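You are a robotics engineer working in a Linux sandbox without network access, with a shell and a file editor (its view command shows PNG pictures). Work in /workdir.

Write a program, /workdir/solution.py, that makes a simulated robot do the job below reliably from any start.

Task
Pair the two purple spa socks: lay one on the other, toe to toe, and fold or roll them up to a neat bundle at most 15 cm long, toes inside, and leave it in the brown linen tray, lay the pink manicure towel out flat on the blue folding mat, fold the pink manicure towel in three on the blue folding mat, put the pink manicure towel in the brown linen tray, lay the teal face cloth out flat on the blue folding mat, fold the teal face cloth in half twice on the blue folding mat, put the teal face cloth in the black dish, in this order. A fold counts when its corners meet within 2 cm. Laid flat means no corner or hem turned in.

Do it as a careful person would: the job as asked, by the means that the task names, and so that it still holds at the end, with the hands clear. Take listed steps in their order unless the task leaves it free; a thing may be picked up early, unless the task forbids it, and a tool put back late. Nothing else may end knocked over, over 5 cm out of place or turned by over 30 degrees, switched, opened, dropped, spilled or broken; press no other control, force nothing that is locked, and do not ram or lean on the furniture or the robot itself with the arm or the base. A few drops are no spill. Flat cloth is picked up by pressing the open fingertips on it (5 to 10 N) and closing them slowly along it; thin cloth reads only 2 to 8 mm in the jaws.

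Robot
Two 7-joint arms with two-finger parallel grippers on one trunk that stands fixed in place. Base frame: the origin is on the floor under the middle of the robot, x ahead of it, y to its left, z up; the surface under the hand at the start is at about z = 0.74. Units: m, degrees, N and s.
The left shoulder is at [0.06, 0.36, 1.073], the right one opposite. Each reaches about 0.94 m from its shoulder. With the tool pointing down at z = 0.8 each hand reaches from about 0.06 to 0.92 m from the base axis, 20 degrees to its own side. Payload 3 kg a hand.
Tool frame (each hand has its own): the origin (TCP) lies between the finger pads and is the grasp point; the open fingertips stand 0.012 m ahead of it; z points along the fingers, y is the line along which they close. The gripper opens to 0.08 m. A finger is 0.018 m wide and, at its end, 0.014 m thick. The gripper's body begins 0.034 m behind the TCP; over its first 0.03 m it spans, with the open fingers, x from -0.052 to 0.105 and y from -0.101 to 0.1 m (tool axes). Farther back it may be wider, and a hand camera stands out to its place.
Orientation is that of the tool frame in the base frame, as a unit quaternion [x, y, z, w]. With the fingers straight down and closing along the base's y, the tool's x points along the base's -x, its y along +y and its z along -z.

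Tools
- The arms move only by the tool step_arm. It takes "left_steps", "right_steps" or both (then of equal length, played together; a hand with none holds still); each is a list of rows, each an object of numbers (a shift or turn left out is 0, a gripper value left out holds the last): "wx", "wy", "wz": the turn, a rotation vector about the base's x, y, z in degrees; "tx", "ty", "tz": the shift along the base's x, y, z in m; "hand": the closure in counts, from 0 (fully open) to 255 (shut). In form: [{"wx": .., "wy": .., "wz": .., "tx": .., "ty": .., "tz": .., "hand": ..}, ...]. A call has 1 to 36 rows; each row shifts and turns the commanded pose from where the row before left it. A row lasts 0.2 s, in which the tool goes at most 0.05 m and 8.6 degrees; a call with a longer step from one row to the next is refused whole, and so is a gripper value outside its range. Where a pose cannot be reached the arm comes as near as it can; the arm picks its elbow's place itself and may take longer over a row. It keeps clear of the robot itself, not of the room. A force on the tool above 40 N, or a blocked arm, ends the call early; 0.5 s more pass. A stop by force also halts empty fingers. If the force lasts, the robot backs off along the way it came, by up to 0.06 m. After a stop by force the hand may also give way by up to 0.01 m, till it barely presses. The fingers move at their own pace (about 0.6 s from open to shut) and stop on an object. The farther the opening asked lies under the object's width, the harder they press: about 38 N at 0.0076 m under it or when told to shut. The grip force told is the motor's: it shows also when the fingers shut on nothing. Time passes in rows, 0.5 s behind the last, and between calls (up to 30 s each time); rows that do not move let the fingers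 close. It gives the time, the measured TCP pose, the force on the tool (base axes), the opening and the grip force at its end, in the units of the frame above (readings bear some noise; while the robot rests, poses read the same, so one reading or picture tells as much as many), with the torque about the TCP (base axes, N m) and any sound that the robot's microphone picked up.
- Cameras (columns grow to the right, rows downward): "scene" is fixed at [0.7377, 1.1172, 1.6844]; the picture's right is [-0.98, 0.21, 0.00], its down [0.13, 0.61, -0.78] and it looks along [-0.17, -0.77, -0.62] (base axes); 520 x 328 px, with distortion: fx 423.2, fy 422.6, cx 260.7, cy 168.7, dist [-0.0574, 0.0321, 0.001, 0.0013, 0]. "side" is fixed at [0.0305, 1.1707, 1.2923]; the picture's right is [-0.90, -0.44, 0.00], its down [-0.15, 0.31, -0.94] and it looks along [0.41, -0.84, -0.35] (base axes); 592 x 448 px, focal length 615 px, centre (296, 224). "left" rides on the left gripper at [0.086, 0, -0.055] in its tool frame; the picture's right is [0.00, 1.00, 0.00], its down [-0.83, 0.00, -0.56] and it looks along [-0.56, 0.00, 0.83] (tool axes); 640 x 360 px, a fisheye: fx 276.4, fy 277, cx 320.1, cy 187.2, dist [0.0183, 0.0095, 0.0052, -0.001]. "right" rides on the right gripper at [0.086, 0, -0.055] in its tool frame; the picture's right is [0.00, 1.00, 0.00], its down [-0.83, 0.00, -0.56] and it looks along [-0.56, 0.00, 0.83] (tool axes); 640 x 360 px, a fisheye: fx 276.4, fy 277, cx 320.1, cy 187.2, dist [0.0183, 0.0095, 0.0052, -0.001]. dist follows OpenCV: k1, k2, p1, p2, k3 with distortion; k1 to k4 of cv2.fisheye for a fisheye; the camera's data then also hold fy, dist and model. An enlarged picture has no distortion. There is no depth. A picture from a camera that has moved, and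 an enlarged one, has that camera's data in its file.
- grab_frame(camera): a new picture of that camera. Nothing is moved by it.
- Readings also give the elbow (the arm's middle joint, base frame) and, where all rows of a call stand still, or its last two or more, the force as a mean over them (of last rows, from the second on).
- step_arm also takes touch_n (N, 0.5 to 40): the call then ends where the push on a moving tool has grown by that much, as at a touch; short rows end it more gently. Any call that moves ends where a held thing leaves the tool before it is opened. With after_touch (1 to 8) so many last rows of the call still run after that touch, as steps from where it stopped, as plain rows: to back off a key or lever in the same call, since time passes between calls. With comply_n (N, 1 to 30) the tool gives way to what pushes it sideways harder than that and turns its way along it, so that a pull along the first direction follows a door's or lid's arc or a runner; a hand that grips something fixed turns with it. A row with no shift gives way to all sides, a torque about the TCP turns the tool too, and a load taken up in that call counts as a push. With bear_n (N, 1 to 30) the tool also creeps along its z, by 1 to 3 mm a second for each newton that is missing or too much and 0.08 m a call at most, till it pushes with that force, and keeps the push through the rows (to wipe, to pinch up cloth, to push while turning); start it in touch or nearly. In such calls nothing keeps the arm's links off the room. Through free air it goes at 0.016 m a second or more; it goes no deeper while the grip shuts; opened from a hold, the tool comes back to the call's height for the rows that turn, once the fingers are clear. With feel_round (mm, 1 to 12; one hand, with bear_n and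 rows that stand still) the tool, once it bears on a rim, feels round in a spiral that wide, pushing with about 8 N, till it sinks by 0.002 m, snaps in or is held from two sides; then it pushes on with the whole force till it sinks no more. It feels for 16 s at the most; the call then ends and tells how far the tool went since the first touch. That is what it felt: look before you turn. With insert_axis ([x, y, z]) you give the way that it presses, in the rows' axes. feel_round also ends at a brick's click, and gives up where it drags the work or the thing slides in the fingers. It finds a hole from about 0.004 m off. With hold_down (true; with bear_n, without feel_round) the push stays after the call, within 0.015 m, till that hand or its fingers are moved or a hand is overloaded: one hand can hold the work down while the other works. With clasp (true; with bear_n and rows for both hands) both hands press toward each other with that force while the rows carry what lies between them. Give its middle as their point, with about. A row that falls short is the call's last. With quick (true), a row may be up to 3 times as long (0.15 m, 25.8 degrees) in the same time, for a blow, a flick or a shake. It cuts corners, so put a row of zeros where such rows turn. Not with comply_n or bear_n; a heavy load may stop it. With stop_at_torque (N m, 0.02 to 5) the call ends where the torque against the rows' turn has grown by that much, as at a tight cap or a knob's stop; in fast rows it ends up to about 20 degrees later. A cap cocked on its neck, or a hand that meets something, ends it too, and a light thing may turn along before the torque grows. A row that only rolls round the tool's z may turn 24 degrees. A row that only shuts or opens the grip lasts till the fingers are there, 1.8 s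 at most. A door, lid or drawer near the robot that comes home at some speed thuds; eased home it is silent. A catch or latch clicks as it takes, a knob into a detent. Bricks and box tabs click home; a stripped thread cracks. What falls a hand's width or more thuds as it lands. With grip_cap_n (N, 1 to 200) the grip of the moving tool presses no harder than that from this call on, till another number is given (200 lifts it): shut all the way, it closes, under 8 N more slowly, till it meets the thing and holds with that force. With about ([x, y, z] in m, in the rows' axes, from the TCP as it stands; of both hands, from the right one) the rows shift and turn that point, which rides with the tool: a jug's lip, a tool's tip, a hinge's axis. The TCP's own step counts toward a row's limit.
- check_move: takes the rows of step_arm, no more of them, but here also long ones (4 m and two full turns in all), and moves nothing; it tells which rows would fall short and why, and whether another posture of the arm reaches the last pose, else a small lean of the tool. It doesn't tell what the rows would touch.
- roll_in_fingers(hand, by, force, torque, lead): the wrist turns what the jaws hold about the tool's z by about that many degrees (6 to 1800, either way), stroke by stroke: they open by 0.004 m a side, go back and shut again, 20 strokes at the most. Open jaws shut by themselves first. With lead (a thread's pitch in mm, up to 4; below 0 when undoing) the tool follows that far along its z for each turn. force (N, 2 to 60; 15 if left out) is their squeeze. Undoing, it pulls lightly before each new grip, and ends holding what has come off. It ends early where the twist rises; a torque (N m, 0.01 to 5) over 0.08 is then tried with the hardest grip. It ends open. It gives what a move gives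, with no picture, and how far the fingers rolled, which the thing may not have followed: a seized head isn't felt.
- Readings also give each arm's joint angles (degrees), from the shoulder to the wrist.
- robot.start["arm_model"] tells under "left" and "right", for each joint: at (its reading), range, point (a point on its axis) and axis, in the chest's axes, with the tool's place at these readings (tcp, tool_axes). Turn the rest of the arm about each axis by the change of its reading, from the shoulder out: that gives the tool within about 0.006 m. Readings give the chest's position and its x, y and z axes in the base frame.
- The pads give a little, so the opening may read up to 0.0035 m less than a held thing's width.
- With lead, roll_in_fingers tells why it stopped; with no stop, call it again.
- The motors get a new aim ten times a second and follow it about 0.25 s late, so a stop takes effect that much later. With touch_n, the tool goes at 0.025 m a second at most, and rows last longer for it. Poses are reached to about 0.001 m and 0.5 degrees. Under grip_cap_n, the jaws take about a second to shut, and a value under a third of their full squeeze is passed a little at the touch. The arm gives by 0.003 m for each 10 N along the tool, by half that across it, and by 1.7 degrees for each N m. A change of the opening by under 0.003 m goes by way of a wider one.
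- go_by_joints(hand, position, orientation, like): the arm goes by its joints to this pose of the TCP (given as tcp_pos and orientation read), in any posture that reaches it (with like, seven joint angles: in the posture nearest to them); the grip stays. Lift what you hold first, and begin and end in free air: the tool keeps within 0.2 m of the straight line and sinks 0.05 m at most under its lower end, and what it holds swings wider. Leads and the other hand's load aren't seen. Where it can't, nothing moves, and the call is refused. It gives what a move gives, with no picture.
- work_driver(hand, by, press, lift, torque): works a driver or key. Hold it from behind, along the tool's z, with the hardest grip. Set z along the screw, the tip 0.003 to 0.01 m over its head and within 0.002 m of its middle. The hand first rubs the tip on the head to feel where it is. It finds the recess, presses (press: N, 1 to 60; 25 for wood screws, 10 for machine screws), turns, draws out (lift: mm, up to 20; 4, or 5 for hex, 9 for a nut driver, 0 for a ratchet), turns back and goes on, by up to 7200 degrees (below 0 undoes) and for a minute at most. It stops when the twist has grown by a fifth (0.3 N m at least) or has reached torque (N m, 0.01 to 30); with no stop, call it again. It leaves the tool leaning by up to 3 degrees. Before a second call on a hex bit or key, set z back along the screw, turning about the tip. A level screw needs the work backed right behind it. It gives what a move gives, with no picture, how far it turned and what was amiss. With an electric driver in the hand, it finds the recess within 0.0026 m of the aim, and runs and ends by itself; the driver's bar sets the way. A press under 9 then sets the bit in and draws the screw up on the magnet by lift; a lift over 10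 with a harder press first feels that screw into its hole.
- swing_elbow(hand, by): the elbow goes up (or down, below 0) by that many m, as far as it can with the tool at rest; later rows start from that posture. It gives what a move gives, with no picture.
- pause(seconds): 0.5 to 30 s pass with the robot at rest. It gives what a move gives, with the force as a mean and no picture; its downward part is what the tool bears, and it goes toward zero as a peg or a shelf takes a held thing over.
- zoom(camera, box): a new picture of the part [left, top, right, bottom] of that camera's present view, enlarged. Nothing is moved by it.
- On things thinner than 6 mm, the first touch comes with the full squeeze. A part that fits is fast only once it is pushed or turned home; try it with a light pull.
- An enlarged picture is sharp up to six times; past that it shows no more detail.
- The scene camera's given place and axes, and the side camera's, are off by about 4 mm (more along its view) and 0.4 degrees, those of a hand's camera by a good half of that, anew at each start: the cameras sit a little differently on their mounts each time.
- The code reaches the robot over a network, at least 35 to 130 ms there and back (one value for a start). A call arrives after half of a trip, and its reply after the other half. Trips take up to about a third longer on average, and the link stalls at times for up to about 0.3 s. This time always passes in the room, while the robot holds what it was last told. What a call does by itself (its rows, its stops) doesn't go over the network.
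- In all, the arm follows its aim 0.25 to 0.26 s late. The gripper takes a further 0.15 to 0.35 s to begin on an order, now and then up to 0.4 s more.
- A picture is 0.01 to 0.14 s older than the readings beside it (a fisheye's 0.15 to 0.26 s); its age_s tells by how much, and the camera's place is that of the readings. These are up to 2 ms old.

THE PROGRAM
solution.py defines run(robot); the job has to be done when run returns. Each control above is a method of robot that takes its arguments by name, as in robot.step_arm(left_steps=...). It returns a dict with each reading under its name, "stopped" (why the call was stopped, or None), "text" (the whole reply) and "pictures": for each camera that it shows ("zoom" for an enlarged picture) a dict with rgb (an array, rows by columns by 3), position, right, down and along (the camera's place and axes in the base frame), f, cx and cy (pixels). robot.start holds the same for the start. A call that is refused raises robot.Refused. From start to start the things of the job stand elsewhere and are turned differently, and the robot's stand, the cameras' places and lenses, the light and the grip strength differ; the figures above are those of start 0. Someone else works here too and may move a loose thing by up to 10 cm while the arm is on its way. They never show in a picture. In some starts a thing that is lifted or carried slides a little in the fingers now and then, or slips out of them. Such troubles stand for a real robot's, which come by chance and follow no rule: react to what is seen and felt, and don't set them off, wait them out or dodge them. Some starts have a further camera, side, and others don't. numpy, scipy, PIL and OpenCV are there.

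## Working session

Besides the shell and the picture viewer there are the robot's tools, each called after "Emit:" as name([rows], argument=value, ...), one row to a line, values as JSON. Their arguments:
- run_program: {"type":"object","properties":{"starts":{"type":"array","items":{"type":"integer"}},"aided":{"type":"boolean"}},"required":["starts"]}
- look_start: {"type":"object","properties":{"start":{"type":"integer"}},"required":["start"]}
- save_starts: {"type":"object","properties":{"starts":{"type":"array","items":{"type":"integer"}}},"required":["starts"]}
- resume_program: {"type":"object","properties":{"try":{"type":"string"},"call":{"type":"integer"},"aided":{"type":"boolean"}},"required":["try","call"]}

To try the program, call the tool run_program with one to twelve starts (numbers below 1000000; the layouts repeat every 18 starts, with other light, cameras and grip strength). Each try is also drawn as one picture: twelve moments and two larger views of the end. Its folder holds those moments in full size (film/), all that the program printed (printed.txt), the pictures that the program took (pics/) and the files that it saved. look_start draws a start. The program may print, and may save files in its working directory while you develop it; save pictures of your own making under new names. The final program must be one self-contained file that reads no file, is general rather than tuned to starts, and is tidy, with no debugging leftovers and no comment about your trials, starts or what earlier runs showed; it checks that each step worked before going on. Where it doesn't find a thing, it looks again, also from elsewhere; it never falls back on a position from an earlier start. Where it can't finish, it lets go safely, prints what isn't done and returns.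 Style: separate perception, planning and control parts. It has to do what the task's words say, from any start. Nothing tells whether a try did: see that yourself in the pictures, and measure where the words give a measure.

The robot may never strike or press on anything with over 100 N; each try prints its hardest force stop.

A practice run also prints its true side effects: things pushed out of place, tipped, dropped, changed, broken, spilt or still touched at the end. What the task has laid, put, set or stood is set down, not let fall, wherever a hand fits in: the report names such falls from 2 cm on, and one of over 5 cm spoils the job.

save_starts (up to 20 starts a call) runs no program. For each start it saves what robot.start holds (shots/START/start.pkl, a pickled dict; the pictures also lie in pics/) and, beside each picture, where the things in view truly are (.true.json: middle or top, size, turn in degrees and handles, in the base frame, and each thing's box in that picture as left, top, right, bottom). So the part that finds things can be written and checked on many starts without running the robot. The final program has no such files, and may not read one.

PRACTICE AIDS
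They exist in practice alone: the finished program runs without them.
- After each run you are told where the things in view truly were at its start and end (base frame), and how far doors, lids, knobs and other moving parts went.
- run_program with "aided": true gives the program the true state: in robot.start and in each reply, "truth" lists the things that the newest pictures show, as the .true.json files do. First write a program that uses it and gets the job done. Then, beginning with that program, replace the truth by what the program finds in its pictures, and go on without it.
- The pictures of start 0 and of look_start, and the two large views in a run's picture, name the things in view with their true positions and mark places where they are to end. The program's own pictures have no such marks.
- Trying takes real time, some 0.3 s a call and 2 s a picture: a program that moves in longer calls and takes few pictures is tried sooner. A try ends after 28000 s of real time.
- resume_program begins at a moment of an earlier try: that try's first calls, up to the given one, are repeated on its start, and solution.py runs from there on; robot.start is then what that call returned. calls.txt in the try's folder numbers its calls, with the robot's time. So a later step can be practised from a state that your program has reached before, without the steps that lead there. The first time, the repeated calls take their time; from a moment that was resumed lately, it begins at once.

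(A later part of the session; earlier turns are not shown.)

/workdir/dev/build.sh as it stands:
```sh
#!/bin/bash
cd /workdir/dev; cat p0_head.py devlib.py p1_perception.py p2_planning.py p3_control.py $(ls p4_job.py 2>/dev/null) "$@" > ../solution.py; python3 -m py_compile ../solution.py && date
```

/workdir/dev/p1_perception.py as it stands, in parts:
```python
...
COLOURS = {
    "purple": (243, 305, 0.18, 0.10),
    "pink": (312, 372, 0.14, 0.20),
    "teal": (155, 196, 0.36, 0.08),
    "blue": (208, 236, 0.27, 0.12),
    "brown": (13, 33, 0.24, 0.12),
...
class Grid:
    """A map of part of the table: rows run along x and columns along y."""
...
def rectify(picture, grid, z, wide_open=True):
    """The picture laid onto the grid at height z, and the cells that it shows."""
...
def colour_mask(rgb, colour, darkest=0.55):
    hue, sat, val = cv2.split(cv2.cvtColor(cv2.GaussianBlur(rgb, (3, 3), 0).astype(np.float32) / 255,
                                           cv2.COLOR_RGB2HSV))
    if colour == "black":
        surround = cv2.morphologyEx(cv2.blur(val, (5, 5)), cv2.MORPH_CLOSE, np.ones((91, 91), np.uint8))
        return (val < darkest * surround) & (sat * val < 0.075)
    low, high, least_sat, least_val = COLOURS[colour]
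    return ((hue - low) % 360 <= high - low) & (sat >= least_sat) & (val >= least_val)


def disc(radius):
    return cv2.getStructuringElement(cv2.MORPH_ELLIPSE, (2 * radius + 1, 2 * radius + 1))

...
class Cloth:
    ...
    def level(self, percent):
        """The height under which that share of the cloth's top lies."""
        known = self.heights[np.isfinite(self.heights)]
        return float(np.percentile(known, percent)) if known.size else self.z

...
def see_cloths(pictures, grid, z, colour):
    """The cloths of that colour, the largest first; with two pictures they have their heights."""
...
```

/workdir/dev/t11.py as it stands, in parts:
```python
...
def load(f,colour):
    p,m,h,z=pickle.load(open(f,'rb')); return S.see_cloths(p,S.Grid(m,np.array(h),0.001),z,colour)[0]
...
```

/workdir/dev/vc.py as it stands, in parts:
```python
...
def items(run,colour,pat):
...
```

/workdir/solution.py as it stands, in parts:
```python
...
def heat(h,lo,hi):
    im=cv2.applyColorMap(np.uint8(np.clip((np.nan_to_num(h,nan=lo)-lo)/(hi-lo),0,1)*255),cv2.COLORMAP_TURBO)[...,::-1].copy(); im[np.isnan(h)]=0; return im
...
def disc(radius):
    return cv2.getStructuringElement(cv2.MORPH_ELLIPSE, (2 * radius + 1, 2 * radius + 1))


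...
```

```bash
cd /workdir && ls; ls runs | tail -30; ls runs/014_start4 | head -80; cat runs/014_start4/log.txt | cut -c1-220 | head -120
```

```text
__pycache__
dev
pics
runs
shots
solution.py
start0
v
011_start2
011_start3
011_start4
011_start7
011_start8
011_start9
013_start0
013_start1
013_start12
013_start13
013_start15
013_start17
013_start2
013_start3
013_start4
013_start5
013_start7
013_start9
014_start0
014_start1
014_start12
014_start13
014_start15
014_start17
014_start2
014_start3
014_start4
014_start5
014_start7
014_start9
calls.txt
d001_wide.pkl
d002_purple.pkl
d003_purple.pkl
d004_purple.pkl
d005_purple.pkl
d006_purple.pkl
d007_purple.pkl
d008_wide.pkl
d009_purple.pkl
d010_wide.pkl
d011_nearbrown.pkl
d012_purple.pkl
d013_wide.pkl
d014_pink.pkl
d015_pink.pkl
d016_pink.pkl
d017_pink.pkl
d018_pink.pkl
d019_pink.pkl
d020_pink.pkl
d021_pink.pkl
d022_pink.pkl
d023_pink.pkl
d024_pink.pkl
d025_pink.pkl
d026_pink.pkl
film
film.png
log.txt
m001_purple_pairing.png
m002_purple_pairing.png
m003_purple_pairing.png
m004_purple_half.png
m005_purple_half.png
m006_purple_bundle.png
m007_purple_moved.png
m008_carried.png
m009_purple_moved.png
m010_pink_look.png
m011_pink_spread.png
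m012_pink_spread.png
m013_pink_spread.png
m014_pink_spread.png
m015_pink_spread.png
m016_pink_stroked.png
m017_pink_spread.png
m018_pink_stroked.png
m019_pink_spread.png
m020_pink_stroked.png
pics
printed.txt
solution.py
trace.txt
[8|18s] offset left -0.003824674332848973 [ 0.429  -0.0345] 0.46799999999999997 0.3330000000000001
[8|18s] STEP pair the two purple spa socks
[13|30s] pic 1 purple_pairing
[13|30s] TRUE purple [[[0.312, 0.427, 0.746], [0.658, 0.47, 0.743], [0.62, 0.528, 0.747], [0.297, 0.481, 0.745]], [[0.31, 0.311, 0.745], [0.657, 0.335, 0.743], [0.623, 0.395, 0.747], [0.298, 0.365, 0.745]]]
[13|30s] socks [(0.0287, 0.7473), (0.0285, 0.7463)] 2
[22|55s] pinch {'left': (0.7542, 0.0033, 25.4, 6.8)}
[38|139s] pic 2 purple_pairing
[38|139s] TRUE purple [[[0.601, 0.306, 0.75], [0.64, 0.34, 0.754], [0.373, 0.481, 0.744], [0.355, 0.431, 0.744]], [[0.312, 0.308, 0.744], [0.658, 0.342, 0.742], [0.621, 0.401, 0.747], [0.299, 0.363, 0.745]]]
[38|139s] socks [(0.0402, 0.7504)] 0
[38|139s] loose 0.0110315
[46|167s] pinch {'left': (0.7542, 0.0026, 31.0, 4.9)}
[58|247s] lag {'left': array([ 0.   ,  0.001, -0.016])} {'left': (array([ 0.31,  0.35,  0.82, 63.76, -5.9 , 20.99]), 0.249)}
[60|249s] lag {'left': array([-0.22 , -0.115, -0.345]), 'right': array([0., 0., 0.])} {'left': (array([  0.53,   0.46,   1.15,   0.  , -22.  ,   0.  ]), 0.563), 'right': (array([ 0.42, -0.46,  1.08, 30.  ,  0.  ,  0.  ])
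[60|250s] check left hand would fall short: row 1, 2, 3, 4 (row 1: joint 5, 6 at its end (1 is at the shoulder); short by 0.091 m and 12.0 degrees; another posture of 4
[62|252s] lag {'left': array([-0.   ,  0.   , -0.065])} {'left': (array([ 0.31,  0.35,  0.87, 63.51, -8.07, 23.4 ]), 0.259)}
[67|258s] by joints left [23.8, -38.7, -35.0, 147.2, -22.9, 67.8, -25.9]
[72|268s] pic 3 purple_pairing
[72|268s] TRUE purple [[[0.318, 0.309, 0.753], [0.636, 0.331, 0.749], [0.61, 0.382, 0.753], [0.323, 0.359, 0.758]], [[0.314, 0.31, 0.743], [0.657, 0.34, 0.742], [0.622, 0.401, 0.746], [0.298, 0.361, 0.744]]]
[72|268s] socks [(0.0295, 0.7513)] 1
[72|268s] loose None
[72|268s] STEP fold the socks up to a bundle
[82|304s] pinch {'left': (0.7584, 0.0032, 30.7, 8.4)}
[93|359s] elbow left 0.176 [83.7, 40.8, -101.7, 103.4, 30.8, 107.6, -25.0]
[95|361s]   now 0.028 [101.7, 5.8, -100.4, 105.8, 5.9, 97.4, -0.3]
[95|361s] pic 4 purple_half
[95|361s] TRUE purple [[[0.47, 0.234, 0.755], [0.638, 0.331, 0.748], [0.612, 0.382, 0.753], [0.46, 0.314, 0.751]], [[0.312, 0.312, 0.744], [0.658, 0.341, 0.742], [0.624, 0.401, 0.746], [0.299, 0.367, 0.744]]]
[95|361s] half 0.3632977451375678 0.15734270691182878 [-0.1179  0.1973]
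[104|405s] pinch {'left': (0.7569, 0.0017, 30.8, 3.0)}
[115|476s] pic 5 purple_half
[115|476s] TRUE purple [[[0.463, 0.233, 0.753], [0.631, 0.325, 0.745], [0.607, 0.379, 0.752], [0.456, 0.313, 0.751]], [[0.452, 0.246, 0.748], [0.652, 0.336, 0.742], [0.617, 0.398, 0.746], [0.45, 0.329, 0.743]]]
[115|476s] half 0.22189818622579796 0.0967765006608082 [-0.0277  0.186 ]
[125|556s] pinch {'left': (0.7604, 0.0083, 27.1, 7.7)}
[135|624s] pic 6 purple_bundle
[135|624s] TRUE purple [[[0.587, 0.296, 0.758], [0.67, 0.344, 0.769], [0.61, 0.4, 0.764], [0.553, 0.367, 0.756]], [[0.585, 0.293, 0.755], [0.673, 0.348, 0.742], [0.636, 0.409, 0.746], [0.545, 0.36, 0.753]]]
[135|624s] bundle 1 0.11833686270663113 0.10642950925986867 0.1364160493238376 0.7795427097380162 0.7936130543023349
[135|624s] STEP put the bundle in the brown linen tray
[137|630s] clearance -0.7183945976241759
[148|732s] pinch {'left': (0.7652, 0.0225, 28.9, 7.8)}
[155|897s] lag {'left': array([ 0.1  ,  0.286, -0.002])} {'left': (array([  0.37,  -0.4 ,   0.89, -90.07,   9.72,   3.97]), 0.693)}
[159|970s] lag {'left': array([0.001, 0.001, 0.011])} {'left': (array([  0.47,  -0.11,   0.78, -79.82,   2.4 ,   2.31]), 0.532)}
[168|1007s] lag {'left': array([ 0.   ,  0.023, -0.   ]), 'right': array([-0.001,  0.   ,  0.   ])} {'left': (array([  0.56,  -0.01,   1.16,   0.  , -22.  ,   0.  ]), 0.677), 'right': (array([ 0.42, -0.46,  1.08, 30.  , 
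[175|1017s] pic 7 purple_moved
[175|1017s] TRUE purple [[[0.432, -0.166, 0.756], [0.519, -0.141, 0.759], [0.477, -0.073, 0.776], [0.418, -0.093, 0.752]], [[0.427, -0.165, 0.758], [0.52, -0.113, 0.767], [0.468, -0.055, 0.775], [0.41, -0.094, 0.754]]]
[175|1017s] bundle 1 0.1117504512639373 0.10871037567881026 0.12218341202486738 0.7889426420927048 0.7970461329817773
[180|1023s] clearance -0.25297125468679194
[192|1147s] pinch {'right': (0.765, 0.0199, 29.9, 7.3)}
[195|1456s] pic 8 carried
[195|1466s] displacement brown [0.    0.003] gain 2.9
[198|1592s] down 3.2 [ 0.3495 -0.3885]
[206|1670s] elbow left 0.178 [36.1, -45.4, -44.8, 146.3, -31.7, 72.5, -18.5]
[208|1672s]   now 0.05 [1.5, -32.9, -15.4, 148.1, -9.6, 64.1, -37.6]
[208|1672s] pic 9 purple_moved
[208|1672s] TRUE purple [[[0.354, -0.437, 0.759], [0.412, -0.429, 0.771], [0.4, -0.344, 0.773], [0.351, -0.357, 0.762]], [[0.348, -0.436, 0.764], [0.422, -0.407, 0.769], [0.393, -0.326, 0.776], [0.336, -0.367, 0.755]]]
[208|1672s] bundle 1 0.11626883760485367 0.09236991824853195 0.12620283753525469 0.7819836742635816 0.7910996327936649
[210|1679s] clearance 0.019359016158304237
[210|1679s] STEP lay the pink manicure towel out flat
[215|1690s] cut off
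[219|1700s] cut off
[224|1711s] pic 10 pink_look
[224|1711s] TRUE pink [[[0.652, 0.048, 0.75], [0.83, 0.208, 0.752], [0.794, 0.254, 0.743], [0.64, 0.196, 0.746]]]
[224|1711s] flat? 0.246 [0.181 0.233 0.181 0.233] stray 1.0000 ridge 0.0324 base 0.7701 [92, 15, 71, 23, 2, 37, 8, 0]
[238|1749s] pinch {'left': (0.7691, 0.0024, 23.1, 5.8), 'right': (0.7613, 0.0076, 23.1, 7.7)}
[249|1783s] laying 0.309 -90 [-1. -0.]
[264|1825s] pic 11 pink_spread
[264|1825s] TRUE pink [[[0.428, -0.196, 0.774], [0.488, 0.136, 0.746], [0.328, 0.134, 0.759], [0.315, -0.205, 0.764]]]
[264|1825s] flat? 0.499 [0.179 0.351 0.109 0.331] stray 0.0491 ridge 0.0463 base 0.7542 [0, 0, 0, 0, 0, 0, 0, 29, 0, 2, 16, 29, 96, 0, 3, 1, 0]
[275|1857s] pinch {'left': (0.7592, 0.0043, 30.6, 9.1), 'right': (0.7603, 0.0065, 10.2, 9.6)}
[279|1872s] laying 0.268 -90 [1. 0.]
[295|1911s] pic 12 pink_spread
[295|1911s] TRUE pink [[[0.509, -0.234, 0.752], [0.608, 0.113, 0.743], [0.359, 0.137, 0.748], [0.319, -0.216, 0.746]]]
[295|1911s] flat? 0.713 [0.21  0.352 0.159 0.368] stray 0.0850 ridge 0.0148 base 0.7485 [0, 0, 0, 0, 0, 0, 0, 0, 1, 0, 0, 2, 0, 1, 0, 2, 0, 2, 0, 11, 85, 11, 22, 0, 52, 0, 0, 0, 0, 2, 0, 6, 0]
[307|1939s] pinch {'left': (0.7604, 0.0049, 31.2, 8.2), 'right': (0.7609, 0.0104, 29.5, 7.1)}
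[312|1961s] laying 0.217 -155 [-0.  1.]
[331|2007s] elbow left 0.094 [-11.3, 27.3, 60.0, 94.2, -6.9, 86.6, 50.4]
[332|2009s]   now 0.053 [2.9, 20.3, 41.0, 94.1, 2.2, 86.5, 43.5]
[332|2009s] pic 13 pink_spread
[332|2009s] TRUE pink [[[0.31, -0.18, 0.746], [0.567, -0.18, 0.746], [0.569, 0.186, 0.752], [0.317, 0.194, 0.746]]]
[332|2009s] flat? 0.623 [0.26  0.382 0.26  0.382] stray 1.0000 ridge 0.0101 base 0.7478 [0, 0, 0, 0, 0, 0, 0, 0, 0, 1, 0, 0, 3, 0, 0, 0, 0, 0, 0, 0, 6, 0, 75, 38, 0, 0, 0, 0, 0, 25, 2]
[344|2033s] pinch {'left': (0.7607, 0.0046, 30.8, 9.5), 'right': (0.7607, 0.0039, 30.6, 6.3)}
[349|2054s] laying 0.104 -42 [ 0. -1.]
[367|2106s] pic 14 pink_spread
[367|2106s] TRUE pink [[[0.353, -0.187, 0.764], [0.511, -0.22, 0.746], [0.459, 0.149, 0.746], [0.288, 0.144, 0.746]]]
[367|2106s] flat? 0.629 [0.37  0.18  0.347 0.178] stray 0.0132 ridge 0.0342 base 0.7520 [1, 81, 89, 72, 0, 0, 0]
[377|2132s] pinch {'left': (0.7586, 0.0046, 31.0, 8.3), 'right': (0.759, 0.0042, 31.0, 5.6)}
[381|2148s] laying 0.335 -90 [1. 0.]
[397|2192s] elbow left 0.156 [-84.3, -46.3, 97.5, 89.7, 50.6, 106.5, 11.5]
[399|2194s]   now 0.052 [-107.4, -20.9, 138.9, 92.6, 24.9, 91.4, 27.3]
[399|2194s] pic 15 pink_spread
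[399|2194s] TRUE pink [[[0.57, -0.204, 0.746], [0.586, 0.158, 0.747], [0.336, 0.174, 0.746], [0.317, -0.203, 0.746]]]
[399|2194s] flat? 0.948 [0.246 0.376 0.257 0.365] stray 0.0156 ridge 0.0094 base 0.7483 [24, 90, 77, 3]
[418|2229s] pic 16 pink_stroked
[418|2229s] TRUE pink [[[0.304, -0.201, 0.746], [0.561, -0.206, 0.746], [0.559, 0.171, 0.747], [0.304, 0.172, 0.746]]]
[418|2229s] flat? 0.611 [0.382 0.266 0.382 0.266] stray 1.0000 ridge 0.0044 base 0.7496 [0, 0, 0, 0, 0, 0, 0, 0, 0, 0, 0, 0, 0, 0, 0, 0, 0, 3, 0, 1, 3, 21, 1, 0, 41, 24, 10, 0, 2, 15, 93, 3, 24, 0, 0, 1, 0, 0, 0, 0]
[429|2249s] pinch {'left': (0.7605, 0.0051, 19.2, 8.5), 'right': (0.7614, 0.0057, 21.6, 5.2)}
[433|2266s] laying 0.213 -150 [-0.  1.]
[454|2317s] elbow left 0.166 [-83.9, -48.9, 95.3, 89.5, 52.6, 108.0, 10.6]
[456|2318s]   now 0.038 [-116.3, -18.7, 150.1, 92.9, 21.0, 90.0, 30.1]
[456|2319s] pic 17 pink_spread
[456|2319s] TRUE pink [[[0.551, -0.201, 0.746], [0.568, 0.175, 0.747], [0.317, 0.189, 0.746], [0.294, -0.179, 0.748]]]
[456|2319s] flat? 0.971 [0.252 0.374 0.255 0.381] stray 0.0056 ridge 0.0502 base 0.7509 [80, 88, 81, 57]
[476|2352s] elbow left 0.092 [-95.3, -29.0, 122.8, 92.5, 34.0, 93.0, 22.2]
[477|2354s]   now 0.045 [-114.2, -20.7, 148.0, 93.6, 23.1, 88.2, 29.3]
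[477|2354s] pic 18 pink_stroked
[477|2354s] TRUE pink [[[0.545, -0.226, 0.746], [0.573, 0.15, 0.747], [0.317, 0.177, 0.746], [0.293, -0.2, 0.747]]]
[477|2354s] flat? 0.980 [0.26  0.379 0.247 0.383] stray 0.0169 ridge 0.0056 base 0.7500 [1, 0, 27, 88, 88, 92, 3]
[486|2374s] pinch {'left': (0.759, 0.0047, 19.5, 5.9), 'right': (0.759, 0.0077, 30.4, 4.4)}
[490|2388s] laying 0.361 -90 [1. 0.]
[507|2431s] elbow left 0.158 [-83.8, -47.1, 96.6, 90.1, 51.4, 106.4, 11.2]
[509|2432s]   now 0.056 [-106.4, -21.1, 137.8, 92.8, 25.2, 91.1, 27.1]
[509|2433s] pic 19 pink_spread
[509|2433s] TRUE pink [[[0.335, -0.208, 0.746], [0.581, -0.2, 0.746], [0.589, 0.166, 0.746], [0.336, 0.171, 0.747]]]
[509|2433s] flat? 0.963 [0.255 0.366 0.252 0.383] stray 0.0164 ridge 0.0090 base 0.7492 [0, 0, 0, 0, 0, 45, 61, 0, 9, 16]
[526|2456s] pic 20 pink_stroked
[526|2456s] TRUE pink [[[0.304, -0.204, 0.746], [0.56, -0.206, 0.746], [0.567, 0.169, 0.746], [0.31, 0.17, 0.746]]]
[526|2456s] flat? 0.966 [0.267 0.361 0.243 0.384] stray 0.0266 ridge 0.0049 base 0.7473 [0, 0, 0, 0, 0, 0, 33, 0, 96, 91, 83, 0, 0, 0]
[535|2470s] pinch {'left': (0.7588, 0.0079, 19.4, 5.4), 'right': (0.7586, 0.0109, 28.6, 7.3)}
[538|2477s] laying 0.362 -90 [1. 0.]
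[547|2496s] Traceback (most recent call last):
  File "solution.py", line 1815, in run
    for n,step in enumerate(t.steps()):
```

```bash
cd /workdir/dev && sed -n 160,180p p1_perception.py; cat > t12.py <<'EOF'
import sys,glob,pickle,numpy as np,cv2
sys.path.insert(0,'/workdir'); import solution as S
from solution import *
p,m,h,z=pickle.load(open('/workdir/runs/014_start4/d022_pink.pkl','rb'))
g=Grid(m,np.array(h),0.001)
ims=[]
for q in p:
    rgb,seen=rectify(q,g,z); ims.append(rgb)
    hue,sat,val=cv2.split(cv2.cvtColor(cv2.GaussianBlur(rgb,(3,3),0).astype(np.float32)/255,cv2.COLOR_RGB2HSV))
    c=np.array(g.shape)//2; print(rgb[c[0]-50:c[0]+50,c[1]-100:c[1]+100].reshape(-1,3).mean(0),np.percentile(sat[c[0]-50:c[0]+50,c[1]-100:c[1]+100],[1,10,50,90]),np.percentile((hue[c[0]-50:c[0]+50,c[1]-100:c[1]+100]+180)%360-180,[1,10,50,90,99]))
    ims.append(np.dstack([colour_mask(rgb,'pink')*255]*3).astype(np.uint8))
cv2.imwrite('/workdir/v/a.png',np.vstack([np.hstack(ims[:2]),np.hstack(ims[2:])])[...,::-1])
EOF
python3 t12.py
```

```text
    length: float
    width: float
    z: float = MAT_Z + 0.004
    rigid: bool = False

    @property
    def diagonal(self):
        return float(np.hypot(self.length, self.width))


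MAT = Thing("blue folding mat", "blue", 0.48, 0.34, MAT_Z, True)
TRAY = Thing("brown linen tray", "brown", 0.32, 0.29, TABLE_Z + 0.03, True)
DISH = Thing("black dish", "black", 0.20, 0.20, TABLE_Z + 0.025, True)
SOCKS = Thing("purple spa socks", "purple", 0.38, 0.08, TABLE_Z + 0.003)
TOWEL = Thing("pink manicure towel", "pink", 0.38, 0.26)
FACE_CLOTH = Thing("teal face cloth", "teal", 0.26, 0.26)
THINGS = (MAT, TRAY, DISH, SOCKS, TOWEL, FACE_CLOTH)
TABLE_MAP = Grid((0.63, 0.0), np.array([0.45, 0.81]), 0.003)
TABLE_HALF_WIDTH = 0.66


[254.172  220.3232 231.4601] [0.0314 0.0706 0.1333 0.1969] [-59.9997 -39.9999 -21.2903 -10.6666  -5.8816]
[254.2095 221.2135 231.0397] [0.0471 0.0784 0.126  0.1883] [-49.0908 -31.7646 -18.9474 -10.5263  -6.2069]
```

View /workdir/v/a.png

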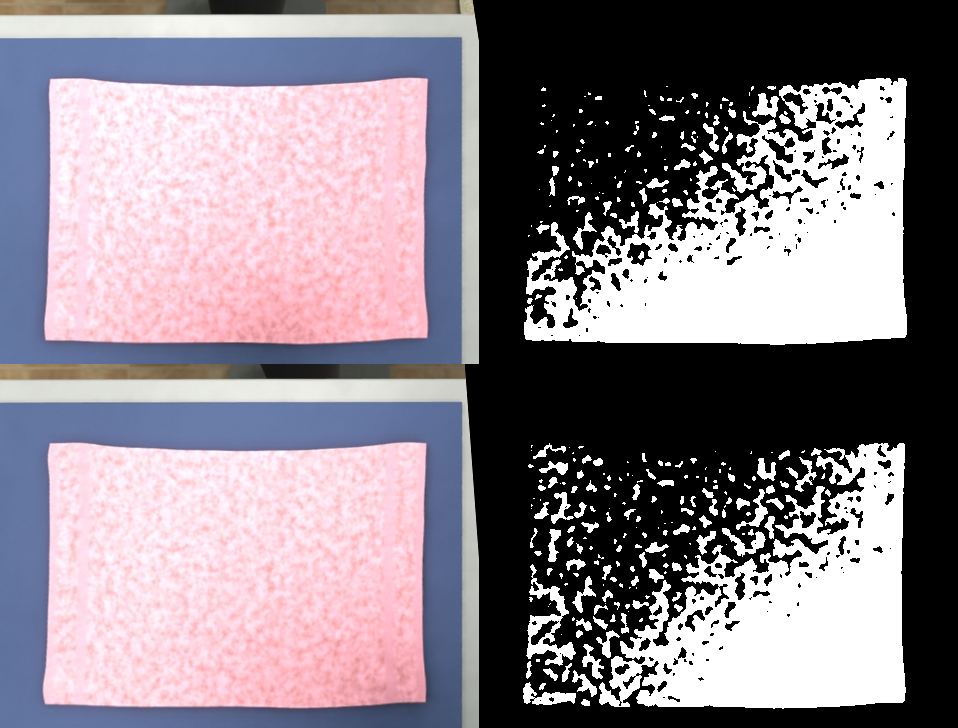

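```bash
cd /workdir/dev && cat > t13.py <<'EOF'
import sys,glob,pickle,re,numpy as np,cv2
sys.path.insert(0,'/workdir'); import solution as S
from solution import *
np.set_printoptions(precision=0,suppress=True)
for run in sorted(glob.glob('/workdir/runs/01[014]_start*')+glob.glob('/workdir/runs/009_start*')):
    out=[]
    for colour in ('pink','teal'):
        rows=[]
        for f in sorted(glob.glob(run+'/d*_%s.pkl'%colour)):
            try: p,m,h,z=pickle.load(open(f,'rb'))
            except Exception as e: continue
            for q in p[:1]:
                rgb=q['rgb']; mk=colour_mask(rgb,colour); mk=cv2.morphologyEx(mk.astype(np.uint8),cv2.MORPH_CLOSE,disc(8))>0
                if mk.sum()>500: rows.append(np.r_[np.percentile(rgb[mk],90,axis=0),rgb.mean()])
        if rows: rows=np.array(rows); out.append('%s max %s min %s'%(colour,rows[rows[:,1].argmax()],rows[rows[:,1].argmin()]))
    print(run[-11:],*out)
for n in list(range(18))+list(range(900,920)):
    s=pickle.load(open('/workdir/shots/%d/start.pkl'%n,'rb')); o=[]
    for c in ('left','right'):
        rgb=s['pictures'][c]['rgb']; mk=colour_mask(rgb,'pink'); mk=cv2.morphologyEx(mk.astype(np.uint8),cv2.MORPH_OPEN,disc(2))>0
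        o.append('%s mean %.0f pink %s'%(c,rgb.mean(),np.percentile(rgb[mk],90,axis=0) if mk.sum()>200 else None))
    print(n,*o)
EOF
python3 t13.py
```

```text
/009_start0
/009_start1
009_start10 pink max [255. 174. 190. 109.] min [221. 145. 160. 127.]
009_start11 teal max [ 76. 175. 180.  96.] min [ 59. 139. 143. 106.]
/009_start2
/009_start3
/009_start4
/009_start5
/009_start6 pink max [237. 164. 180.  98.] min [193. 131. 144. 118.]
/009_start7 teal max [ 89. 182. 170.  97.] min [ 64. 140. 131.  98.]
/009_start8 pink max [255. 187. 202. 114.] min [243. 162. 176. 106.]
/009_start9 teal max [ 81. 170. 161.  92.] min [ 68. 145. 137. 123.]
/010_start0
/010_start1
010_start10 pink max [251. 168. 184.  98.] min [200. 131. 145. 114.]
010_start11 teal max [ 81. 184. 189.  96.] min [ 50. 122. 126.  83.]
/010_start2
/010_start3
/010_start4 pink max [255. 193. 207. 118.] min [224. 151. 163. 128.]
/010_start5 teal max [ 84. 184. 189.  96.] min [ 73. 162. 167.  87.]
/010_start6 pink max [233. 162. 177. 106.] min [194. 132. 145. 119.]
/010_start7 teal max [ 89. 182. 170.  98.] min [ 71. 153. 144. 107.]
/010_start8 pink max [255. 206. 222. 132.] min [217. 149. 162. 101.]
/010_start9 teal max [ 92. 190. 179.  99.] min [ 57. 124. 116.  85.]
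/011_start0 pink max [235. 168. 184. 114.] min [210. 130. 136. 109.]
/011_start1 teal max [ 86. 189. 188. 106.] min [ 70. 156. 155. 110.]
011_start12 pink max [255. 190. 213. 131.] min [229. 155. 171. 140.]
011_start13 teal max [ 92. 193. 185. 113.] min [ 62. 138. 132. 119.]
011_start16 pink max [233. 160. 179. 110.] min [205. 138. 154.  91.]
011_start17 teal max [106. 213. 197. 120.] min [ 86. 175. 162. 127.]
/011_start2 pink max [223. 150. 156.  90.] min [192. 128. 132.  77.]
/011_start3 teal max [107. 221. 219. 126.] min [ 77. 168. 166. 117.]
/011_start4 pink max [255. 206. 221. 134.] min [224. 151. 163. 128.]
/011_start7 teal max [ 92. 185. 173.  98.] min [ 71. 153. 144. 108.]
/011_start8 pink max [255. 203. 219. 121.] min [239. 157. 171. 133.]
/011_start9 teal max [ 90. 186. 176.  97.] min [ 68. 145. 137. 123.]
/014_start0 pink max [255. 199. 205. 148.] min [250. 167. 174. 139.]
/014_start1 teal max [112. 231. 222. 128.] min [ 75. 163. 157. 115.]
014_start12
014_start13 teal max [128. 255. 253. 126.] min [ 94. 198. 192. 147.]
014_start15 teal max [123. 246. 246. 148.] min [ 80. 169. 168. 123.]
014_start17 teal max [126. 249. 240. 136.] min [ 88. 186. 177. 139.]
/014_start2 pink max [255. 194. 201. 138.] min [218. 146. 152. 146.]
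/014_start3 teal max [106. 203. 202. 111.] min [ 79. 167. 164. 120.]
/014_start4 pink max [255. 229. 239. 149.] min [255. 197. 212. 167.]
/014_start5 teal max [115. 245. 247. 139.] min [ 76. 170. 172. 131.]
/014_start7 teal max [ 99. 198. 185. 108.] min [ 78. 162. 151. 116.]
/014_start9 teal max [111. 225. 216. 117.] min [ 70. 151. 144. 135.]
0 left mean 119 pink [248. 158. 164.] right mean 118 pink [229. 156. 170.]
1 left mean 113 pink [226. 152. 164.] right mean 122 pink [229. 158. 176.]
2 left mean 100 pink [218. 147. 152.] right mean 112 pink [253. 172. 174.]
3 left mean 112 pink [206. 152. 167.] right mean 126 pink [236. 188. 205.]
4 left mean 145 pink [255. 181. 195.] right mean 156 pink [255. 199. 217.]
5 left mean 123 pink [227. 158. 180.] right mean 114 pink [219. 156. 180.]
6 left mean 115 pink [224. 153. 167.] right mean 110 pink [229. 155. 168.]
7 left mean 101 pink [217. 140. 147.] right mean 99 pink [202. 134. 142.]
8 left mean 144 pink [255. 191. 206.] right mean 117 pink [229. 156. 170.]
9 left mean 108 pink [213. 143. 153.] right mean 124 pink [244. 164. 174.]
10 left mean 120 pink [255. 171. 188.] right mean 109 pink [213. 144. 155.]
11 left mean 116 pink [208. 153. 178.] right mean 107 pink [213. 154. 177.]
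12 left mean 115 pink [223. 153. 169.] right mean 129 pink [240. 174. 193.]
13 left mean 117 pink [225. 154. 168.] right mean 104 pink [215. 148. 159.]
14 left mean 105 pink [198. 131. 133.] right mean 113 pink [222. 149. 155.]
15 left mean 126 pink [232. 157. 175.] right mean 136 pink [251. 173. 189.]
16 left mean 111 pink [198. 130. 144.] right mean 108 pink [198. 132. 146.]
17 left mean 132 pink [247. 176. 187.] right mean 130 pink [255. 188. 194.]
900 left mean 115 pink [218. 158. 183.] right mean 133 pink [255. 183. 197.]
901 left mean 110 pink [217. 141. 151.] right mean 126 pink [240. 167. 183.]
902 left mean 110 pink [232. 157. 174.] right mean 111 pink [201. 138. 157.]
903 left mean 131 pink [225. 151. 165.] right mean 105 pink [200. 139. 151.]
904 left mean 108 pink [215. 144. 155.] right mean 117 pink [235. 157. 169.]
905 left mean 110 pink [211. 141. 156.] right mean 117 pink [220. 141. 158.]
906 left mean 110 pink [218. 142. 155.] right mean 114 pink [229. 149. 166.]
907 left mean 115 pink [238. 160. 173.] right mean 126 pink [247. 167. 178.]
908 left mean 102 pink [188. 134. 152.] right mean 117 pink [243. 164. 179.]
909 left mean 98 pink [195. 127. 137.] right mean 116 pink [253. 166. 176.]
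910 left mean 85 pink [171. 115. 130.] right mean 109 pink [211. 147. 166.]
911 left mean 138 pink [252. 174. 191.] right mean 122 pink [236. 162. 176.]
912 left mean 107 pink [198. 131. 135.] right mean 114 pink [246. 167. 176.]
913 left mean 105 pink [212. 151. 165.] right mean 128 pink [255. 185. 193.]
914 left mean 127 pink [225. 146. 150.] right mean 108 pink [191. 127. 132.]
915 left mean 114 pink [204. 136. 141.] right mean 128 pink [249. 168. 176.]
916 left mean 119 pink [214. 140. 150.] right mean 127 pink [243. 163. 173.]
917 left mean 123 pink [238. 165. 180.] right mean 121 pink [251. 181. 195.]
918 left mean 108 pink [217. 145. 155.] right mean 106 pink [238. 163. 175.]
919 left mean 116 pink [217. 142. 152.] right mean 108 pink [197. 131. 143.]
```

```bash
cd /workdir/dev && python3 - <<'EOF'
s=open('p1_perception.py').read()
s=s.replace('''    low, high, least_sat, least_val = COLOURS[colour]
    return ((hue - low) % 360 <= high - low) & (sat >= least_sat) & (val >= least_val)
''','''    low, high, least_sat, least_val = COLOURS[colour]
    mask = ((hue - low) % 360 <= high - low) & (sat >= least_sat) & (val >= least_val)
    if colour == "pink":    # in glare it is nearly white
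        mask |= ((hue - 285) % 360 <= 75) & (sat >= 0.02) & (val >= 0.97)
    return mask
''')
open('p1_perception.py','w').write(s)
EOF
./build.sh r12.py; grep -n "flat?\|fold \|pic " /workdir/runs/014_start13/log.txt | cut -c1-170 | head -50; cat > t14.py <<'EOF'
import sys,glob,pickle,re,numpy as np,cv2
sys.path.insert(0,'/workdir'); import solution as S
from solution import *
from vc import items
S.note=lambda *a:None
ims=[]
for run,colour,sel in (('014_start13','teal',None),('014_start4','pink',None)):
    for f,lab in items('/workdir/runs/'+run,colour,'.')[-12:]:
        p,m,h,z=pickle.load(open(f,'rb')); c=see_cloths(p,Grid(m,np.array(h),0.001),z,colour)[0]
        im=np.hstack([c.rgb,heat(c.heights,0.74,0.78)]); k=min(470/im.shape[1],200/im.shape[0]); im=cv2.resize(im,None,fx=k,fy=k,interpolation=cv2.INTER_AREA)
        o=np.zeros((200,470,3),np.uint8); o[:im.shape[0],:im.shape[1]]=im; cv2.putText(o,lab+' %.3f %.3f %.2f'%(c.level(25),c.level(97),np.isfinite(c.heights).sum()/c.shape.mask.sum()),(3,195),0,0.45,(255,255,0),1); ims.append(o)
ims+=[ims[0]*0]*(-len(ims)%4); cv2.imwrite('/workdir/v/a.png',np.vstack([np.hstack(ims[i:i+4]) for i in range(0,len(ims),4)])[...,::-1])
EOF
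python3 t14.py
```

```text
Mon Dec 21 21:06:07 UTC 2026
2:[13|28s] pic 1 teal_look
4:[13|28s] flat? 0.354 [0.199 0.213 0.156 0.11 ] stray 0.0236 ridge 0.0370 base 0.7528 [0, 29, 63, 96, 0, 4]
7:[52|168s] pic 2 teal_spread
9:[52|168s] flat? 0.520 [0.212 0.086 0.217 0.298] stray 0.0271 ridge 0.0344 base 0.7506 [83, 95, 24, 24, 0, 0, 0]
13:[83|261s] pic 3 teal_spread
15:[83|261s] flat? 0.427 [0.205 0.314 0.173 0.072] stray 1.0000 ridge 0.0212 base 0.7557 [0, 57]
18:[112|350s] pic 4 teal_spread
20:[112|350s] flat? 0.446 [0.224 0.318 0.182 0.065] stray 0.0307 ridge 0.0194 base 0.7545 [0, 90, 41, 7]
24:[146|458s] pic 5 teal_spread
26:[146|458s] flat? 0.775 [0.24  0.201 0.258 0.223] stray 0.0223 ridge 0.0203 base 0.7472 [94, 38, 70, 78]
29:[177|545s] pic 6 teal_spread
31:[177|545s] flat? 0.978 [0.256 0.254 0.257 0.262] stray 0.0068 ridge 0.0073 base 0.7476 [72, 29, 87, 88]
37:[207|620s] pic 7 teal_fold
39:[207|620s] fold [ 0.011   0.0021  0.004  -0.0019] stray 0.0031 top 0.7582 0.8133
42:[232|684s] pic 8 teal_fold
44:[232|684s] fold [0.0085 0.016  0.0047 0.0193] stray 0.0065 top 0.7649 0.7743
48:[246|734s] pic 9 carried
51:[258|760s] pic 10 teal_side
54:[263|771s] pic 11 teal_look
56:[263|771s] flat? 0.300 [0.148 0.155 0.139 0.134] stray 0.0180 ridge 0.0197 base 0.7634 [50, 49, 16, 12, 2]
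62:[310|930s] pic 12 teal_spread
64:[310|930s] flat? 0.344 [0.153 0.127 0.189 0.154] stray 0.0192 ridge 0.0187 base 0.7552 [89, 90, 13, 22]
67:[338|1006s] pic 13 teal_spread
69:[338|1006s] flat? 0.298 [0.078 0.211 0.131 0.18 ] stray 0.0211 ridge 0.0363 base 0.7669 [0, 35, 30, 17, 0]
71:[364|1079s] pic 14 teal_unfurled
73:[364|1079s] flat? 0.327 [0.234 0.098 0.216 0.11 ] stray 0.0321 ridge 0.0234 base 0.7625 [0, 64, 35, 25, 13, 0]
78:[398|1180s] pic 15 teal_spread
80:[398|1180s] flat? 0.392 [0.25  0.108 0.241 0.112] stray 0.0143 ridge 0.0214 base 0.7604 [30, 1, 16, 0]
82:[426|1265s] pic 16 teal_unfurled
84:[426|1265s] flat? 0.412 [0.13  0.258 0.118 0.291] stray 0.0272 ridge 0.0186 base 0.7550 [75, 29, 79, 67, 15, 5, 6, 0]
87:[455|1381s] pic 17 teal_spread
89:[455|1381s] flat? 0.920 [0.232 0.253 0.255 0.257] stray 0.0110 ridge 0.0194 base 0.7478 [79, 90, 83, 2]
90:[471|1421s] pic 18 teal_stroked
92:[471|1421s] flat? 0.964 [0.257 0.251 0.256 0.257] stray 0.0074 ridge 0.0118 base 0.7479 [88, 90, 75, 91]
95:[499|1522s] pic 19 teal_spread
97:[499|1522s] flat? 0.974 [0.257 0.26  0.255 0.254] stray 0.0036 ridge 0.0059 base 0.7445 [97, 87, 63, 64]
103:[527|1614s] pic 20 teal_fold
105:[527|1614s] fold [0.0061 0.0028 0.0026 0.0061] stray 0.0044 top 0.7544 0.7636
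```

View /workdir/v/a.png

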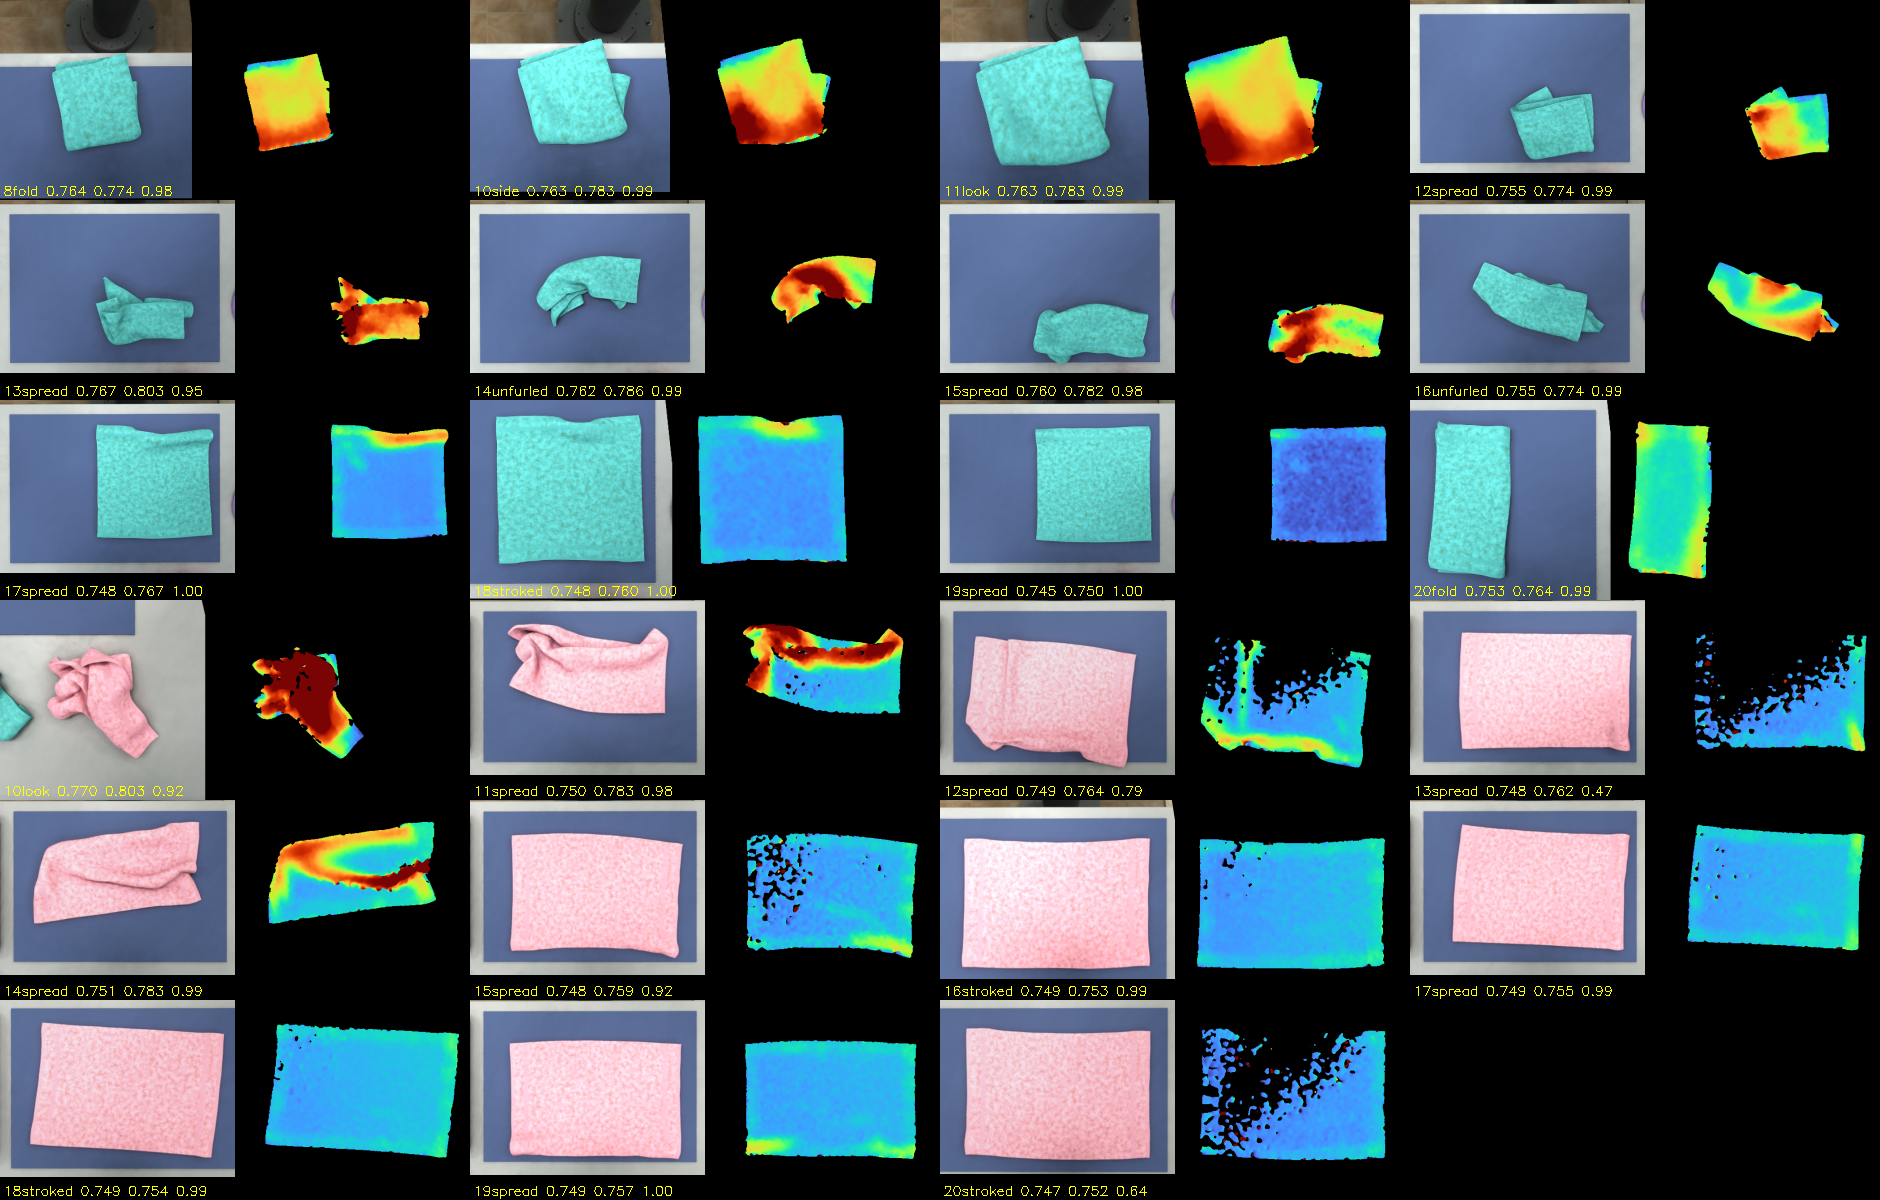

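```bash
cd /workdir/dev && cat > t14.py <<'EOF'
import sys,glob,pickle,re,numpy as np,cv2
sys.path.insert(0,'/workdir'); import solution as S
from solution import *
from vc import items
S.note=lambda *a:None
ims=[]
for run,colour,sel in (('014_start13','teal','7fold'),('014_start4','pink','13spread'),('014_start4','pink','20stroked')):
    for f,lab in items('/workdir/runs/'+run,colour,'.'):
        if lab!=sel: continue
        p,m,h,z=pickle.load(open(f,'rb')); g=Grid(m,np.array(h),0.001); c=see_cloths(p,g,z,colour)[0]
        row=[]
        for q in p:
            rgb,seen=rectify(q,g,z); mk=colour_mask(rgb,colour); row+=[rgb,np.dstack([mk*255]*3).astype(np.uint8)]
            bad=(cv2.erode(c.shape.mask,disc(10))>0)&~mk
            if bad.any(): print(lab,np.percentile(rgb[bad],[5,50,95],axis=0).tolist())
        im=np.hstack(row+[heat(c.heights,0.74,0.78)]); k=1800/im.shape[1]; ims.append(cv2.resize(im,(1800,int(im.shape[0]*k)),interpolation=cv2.INTER_AREA))
cv2.imwrite('/workdir/v/a.png',np.vstack(ims)[...,::-1])
EOF
python3 t14.py
```

```text
13spread [[240.0, 208.0, 217.0], [243.0, 215.0, 225.0], [245.0, 226.0, 234.0]]
20stroked [[244.0, 211.0, 222.0], [246.0, 215.0, 227.0], [248.0, 223.0, 233.0]]
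20stroked [[240.0, 208.0, 218.0], [243.0, 214.0, 224.0], [245.0, 223.0, 232.0]]
```

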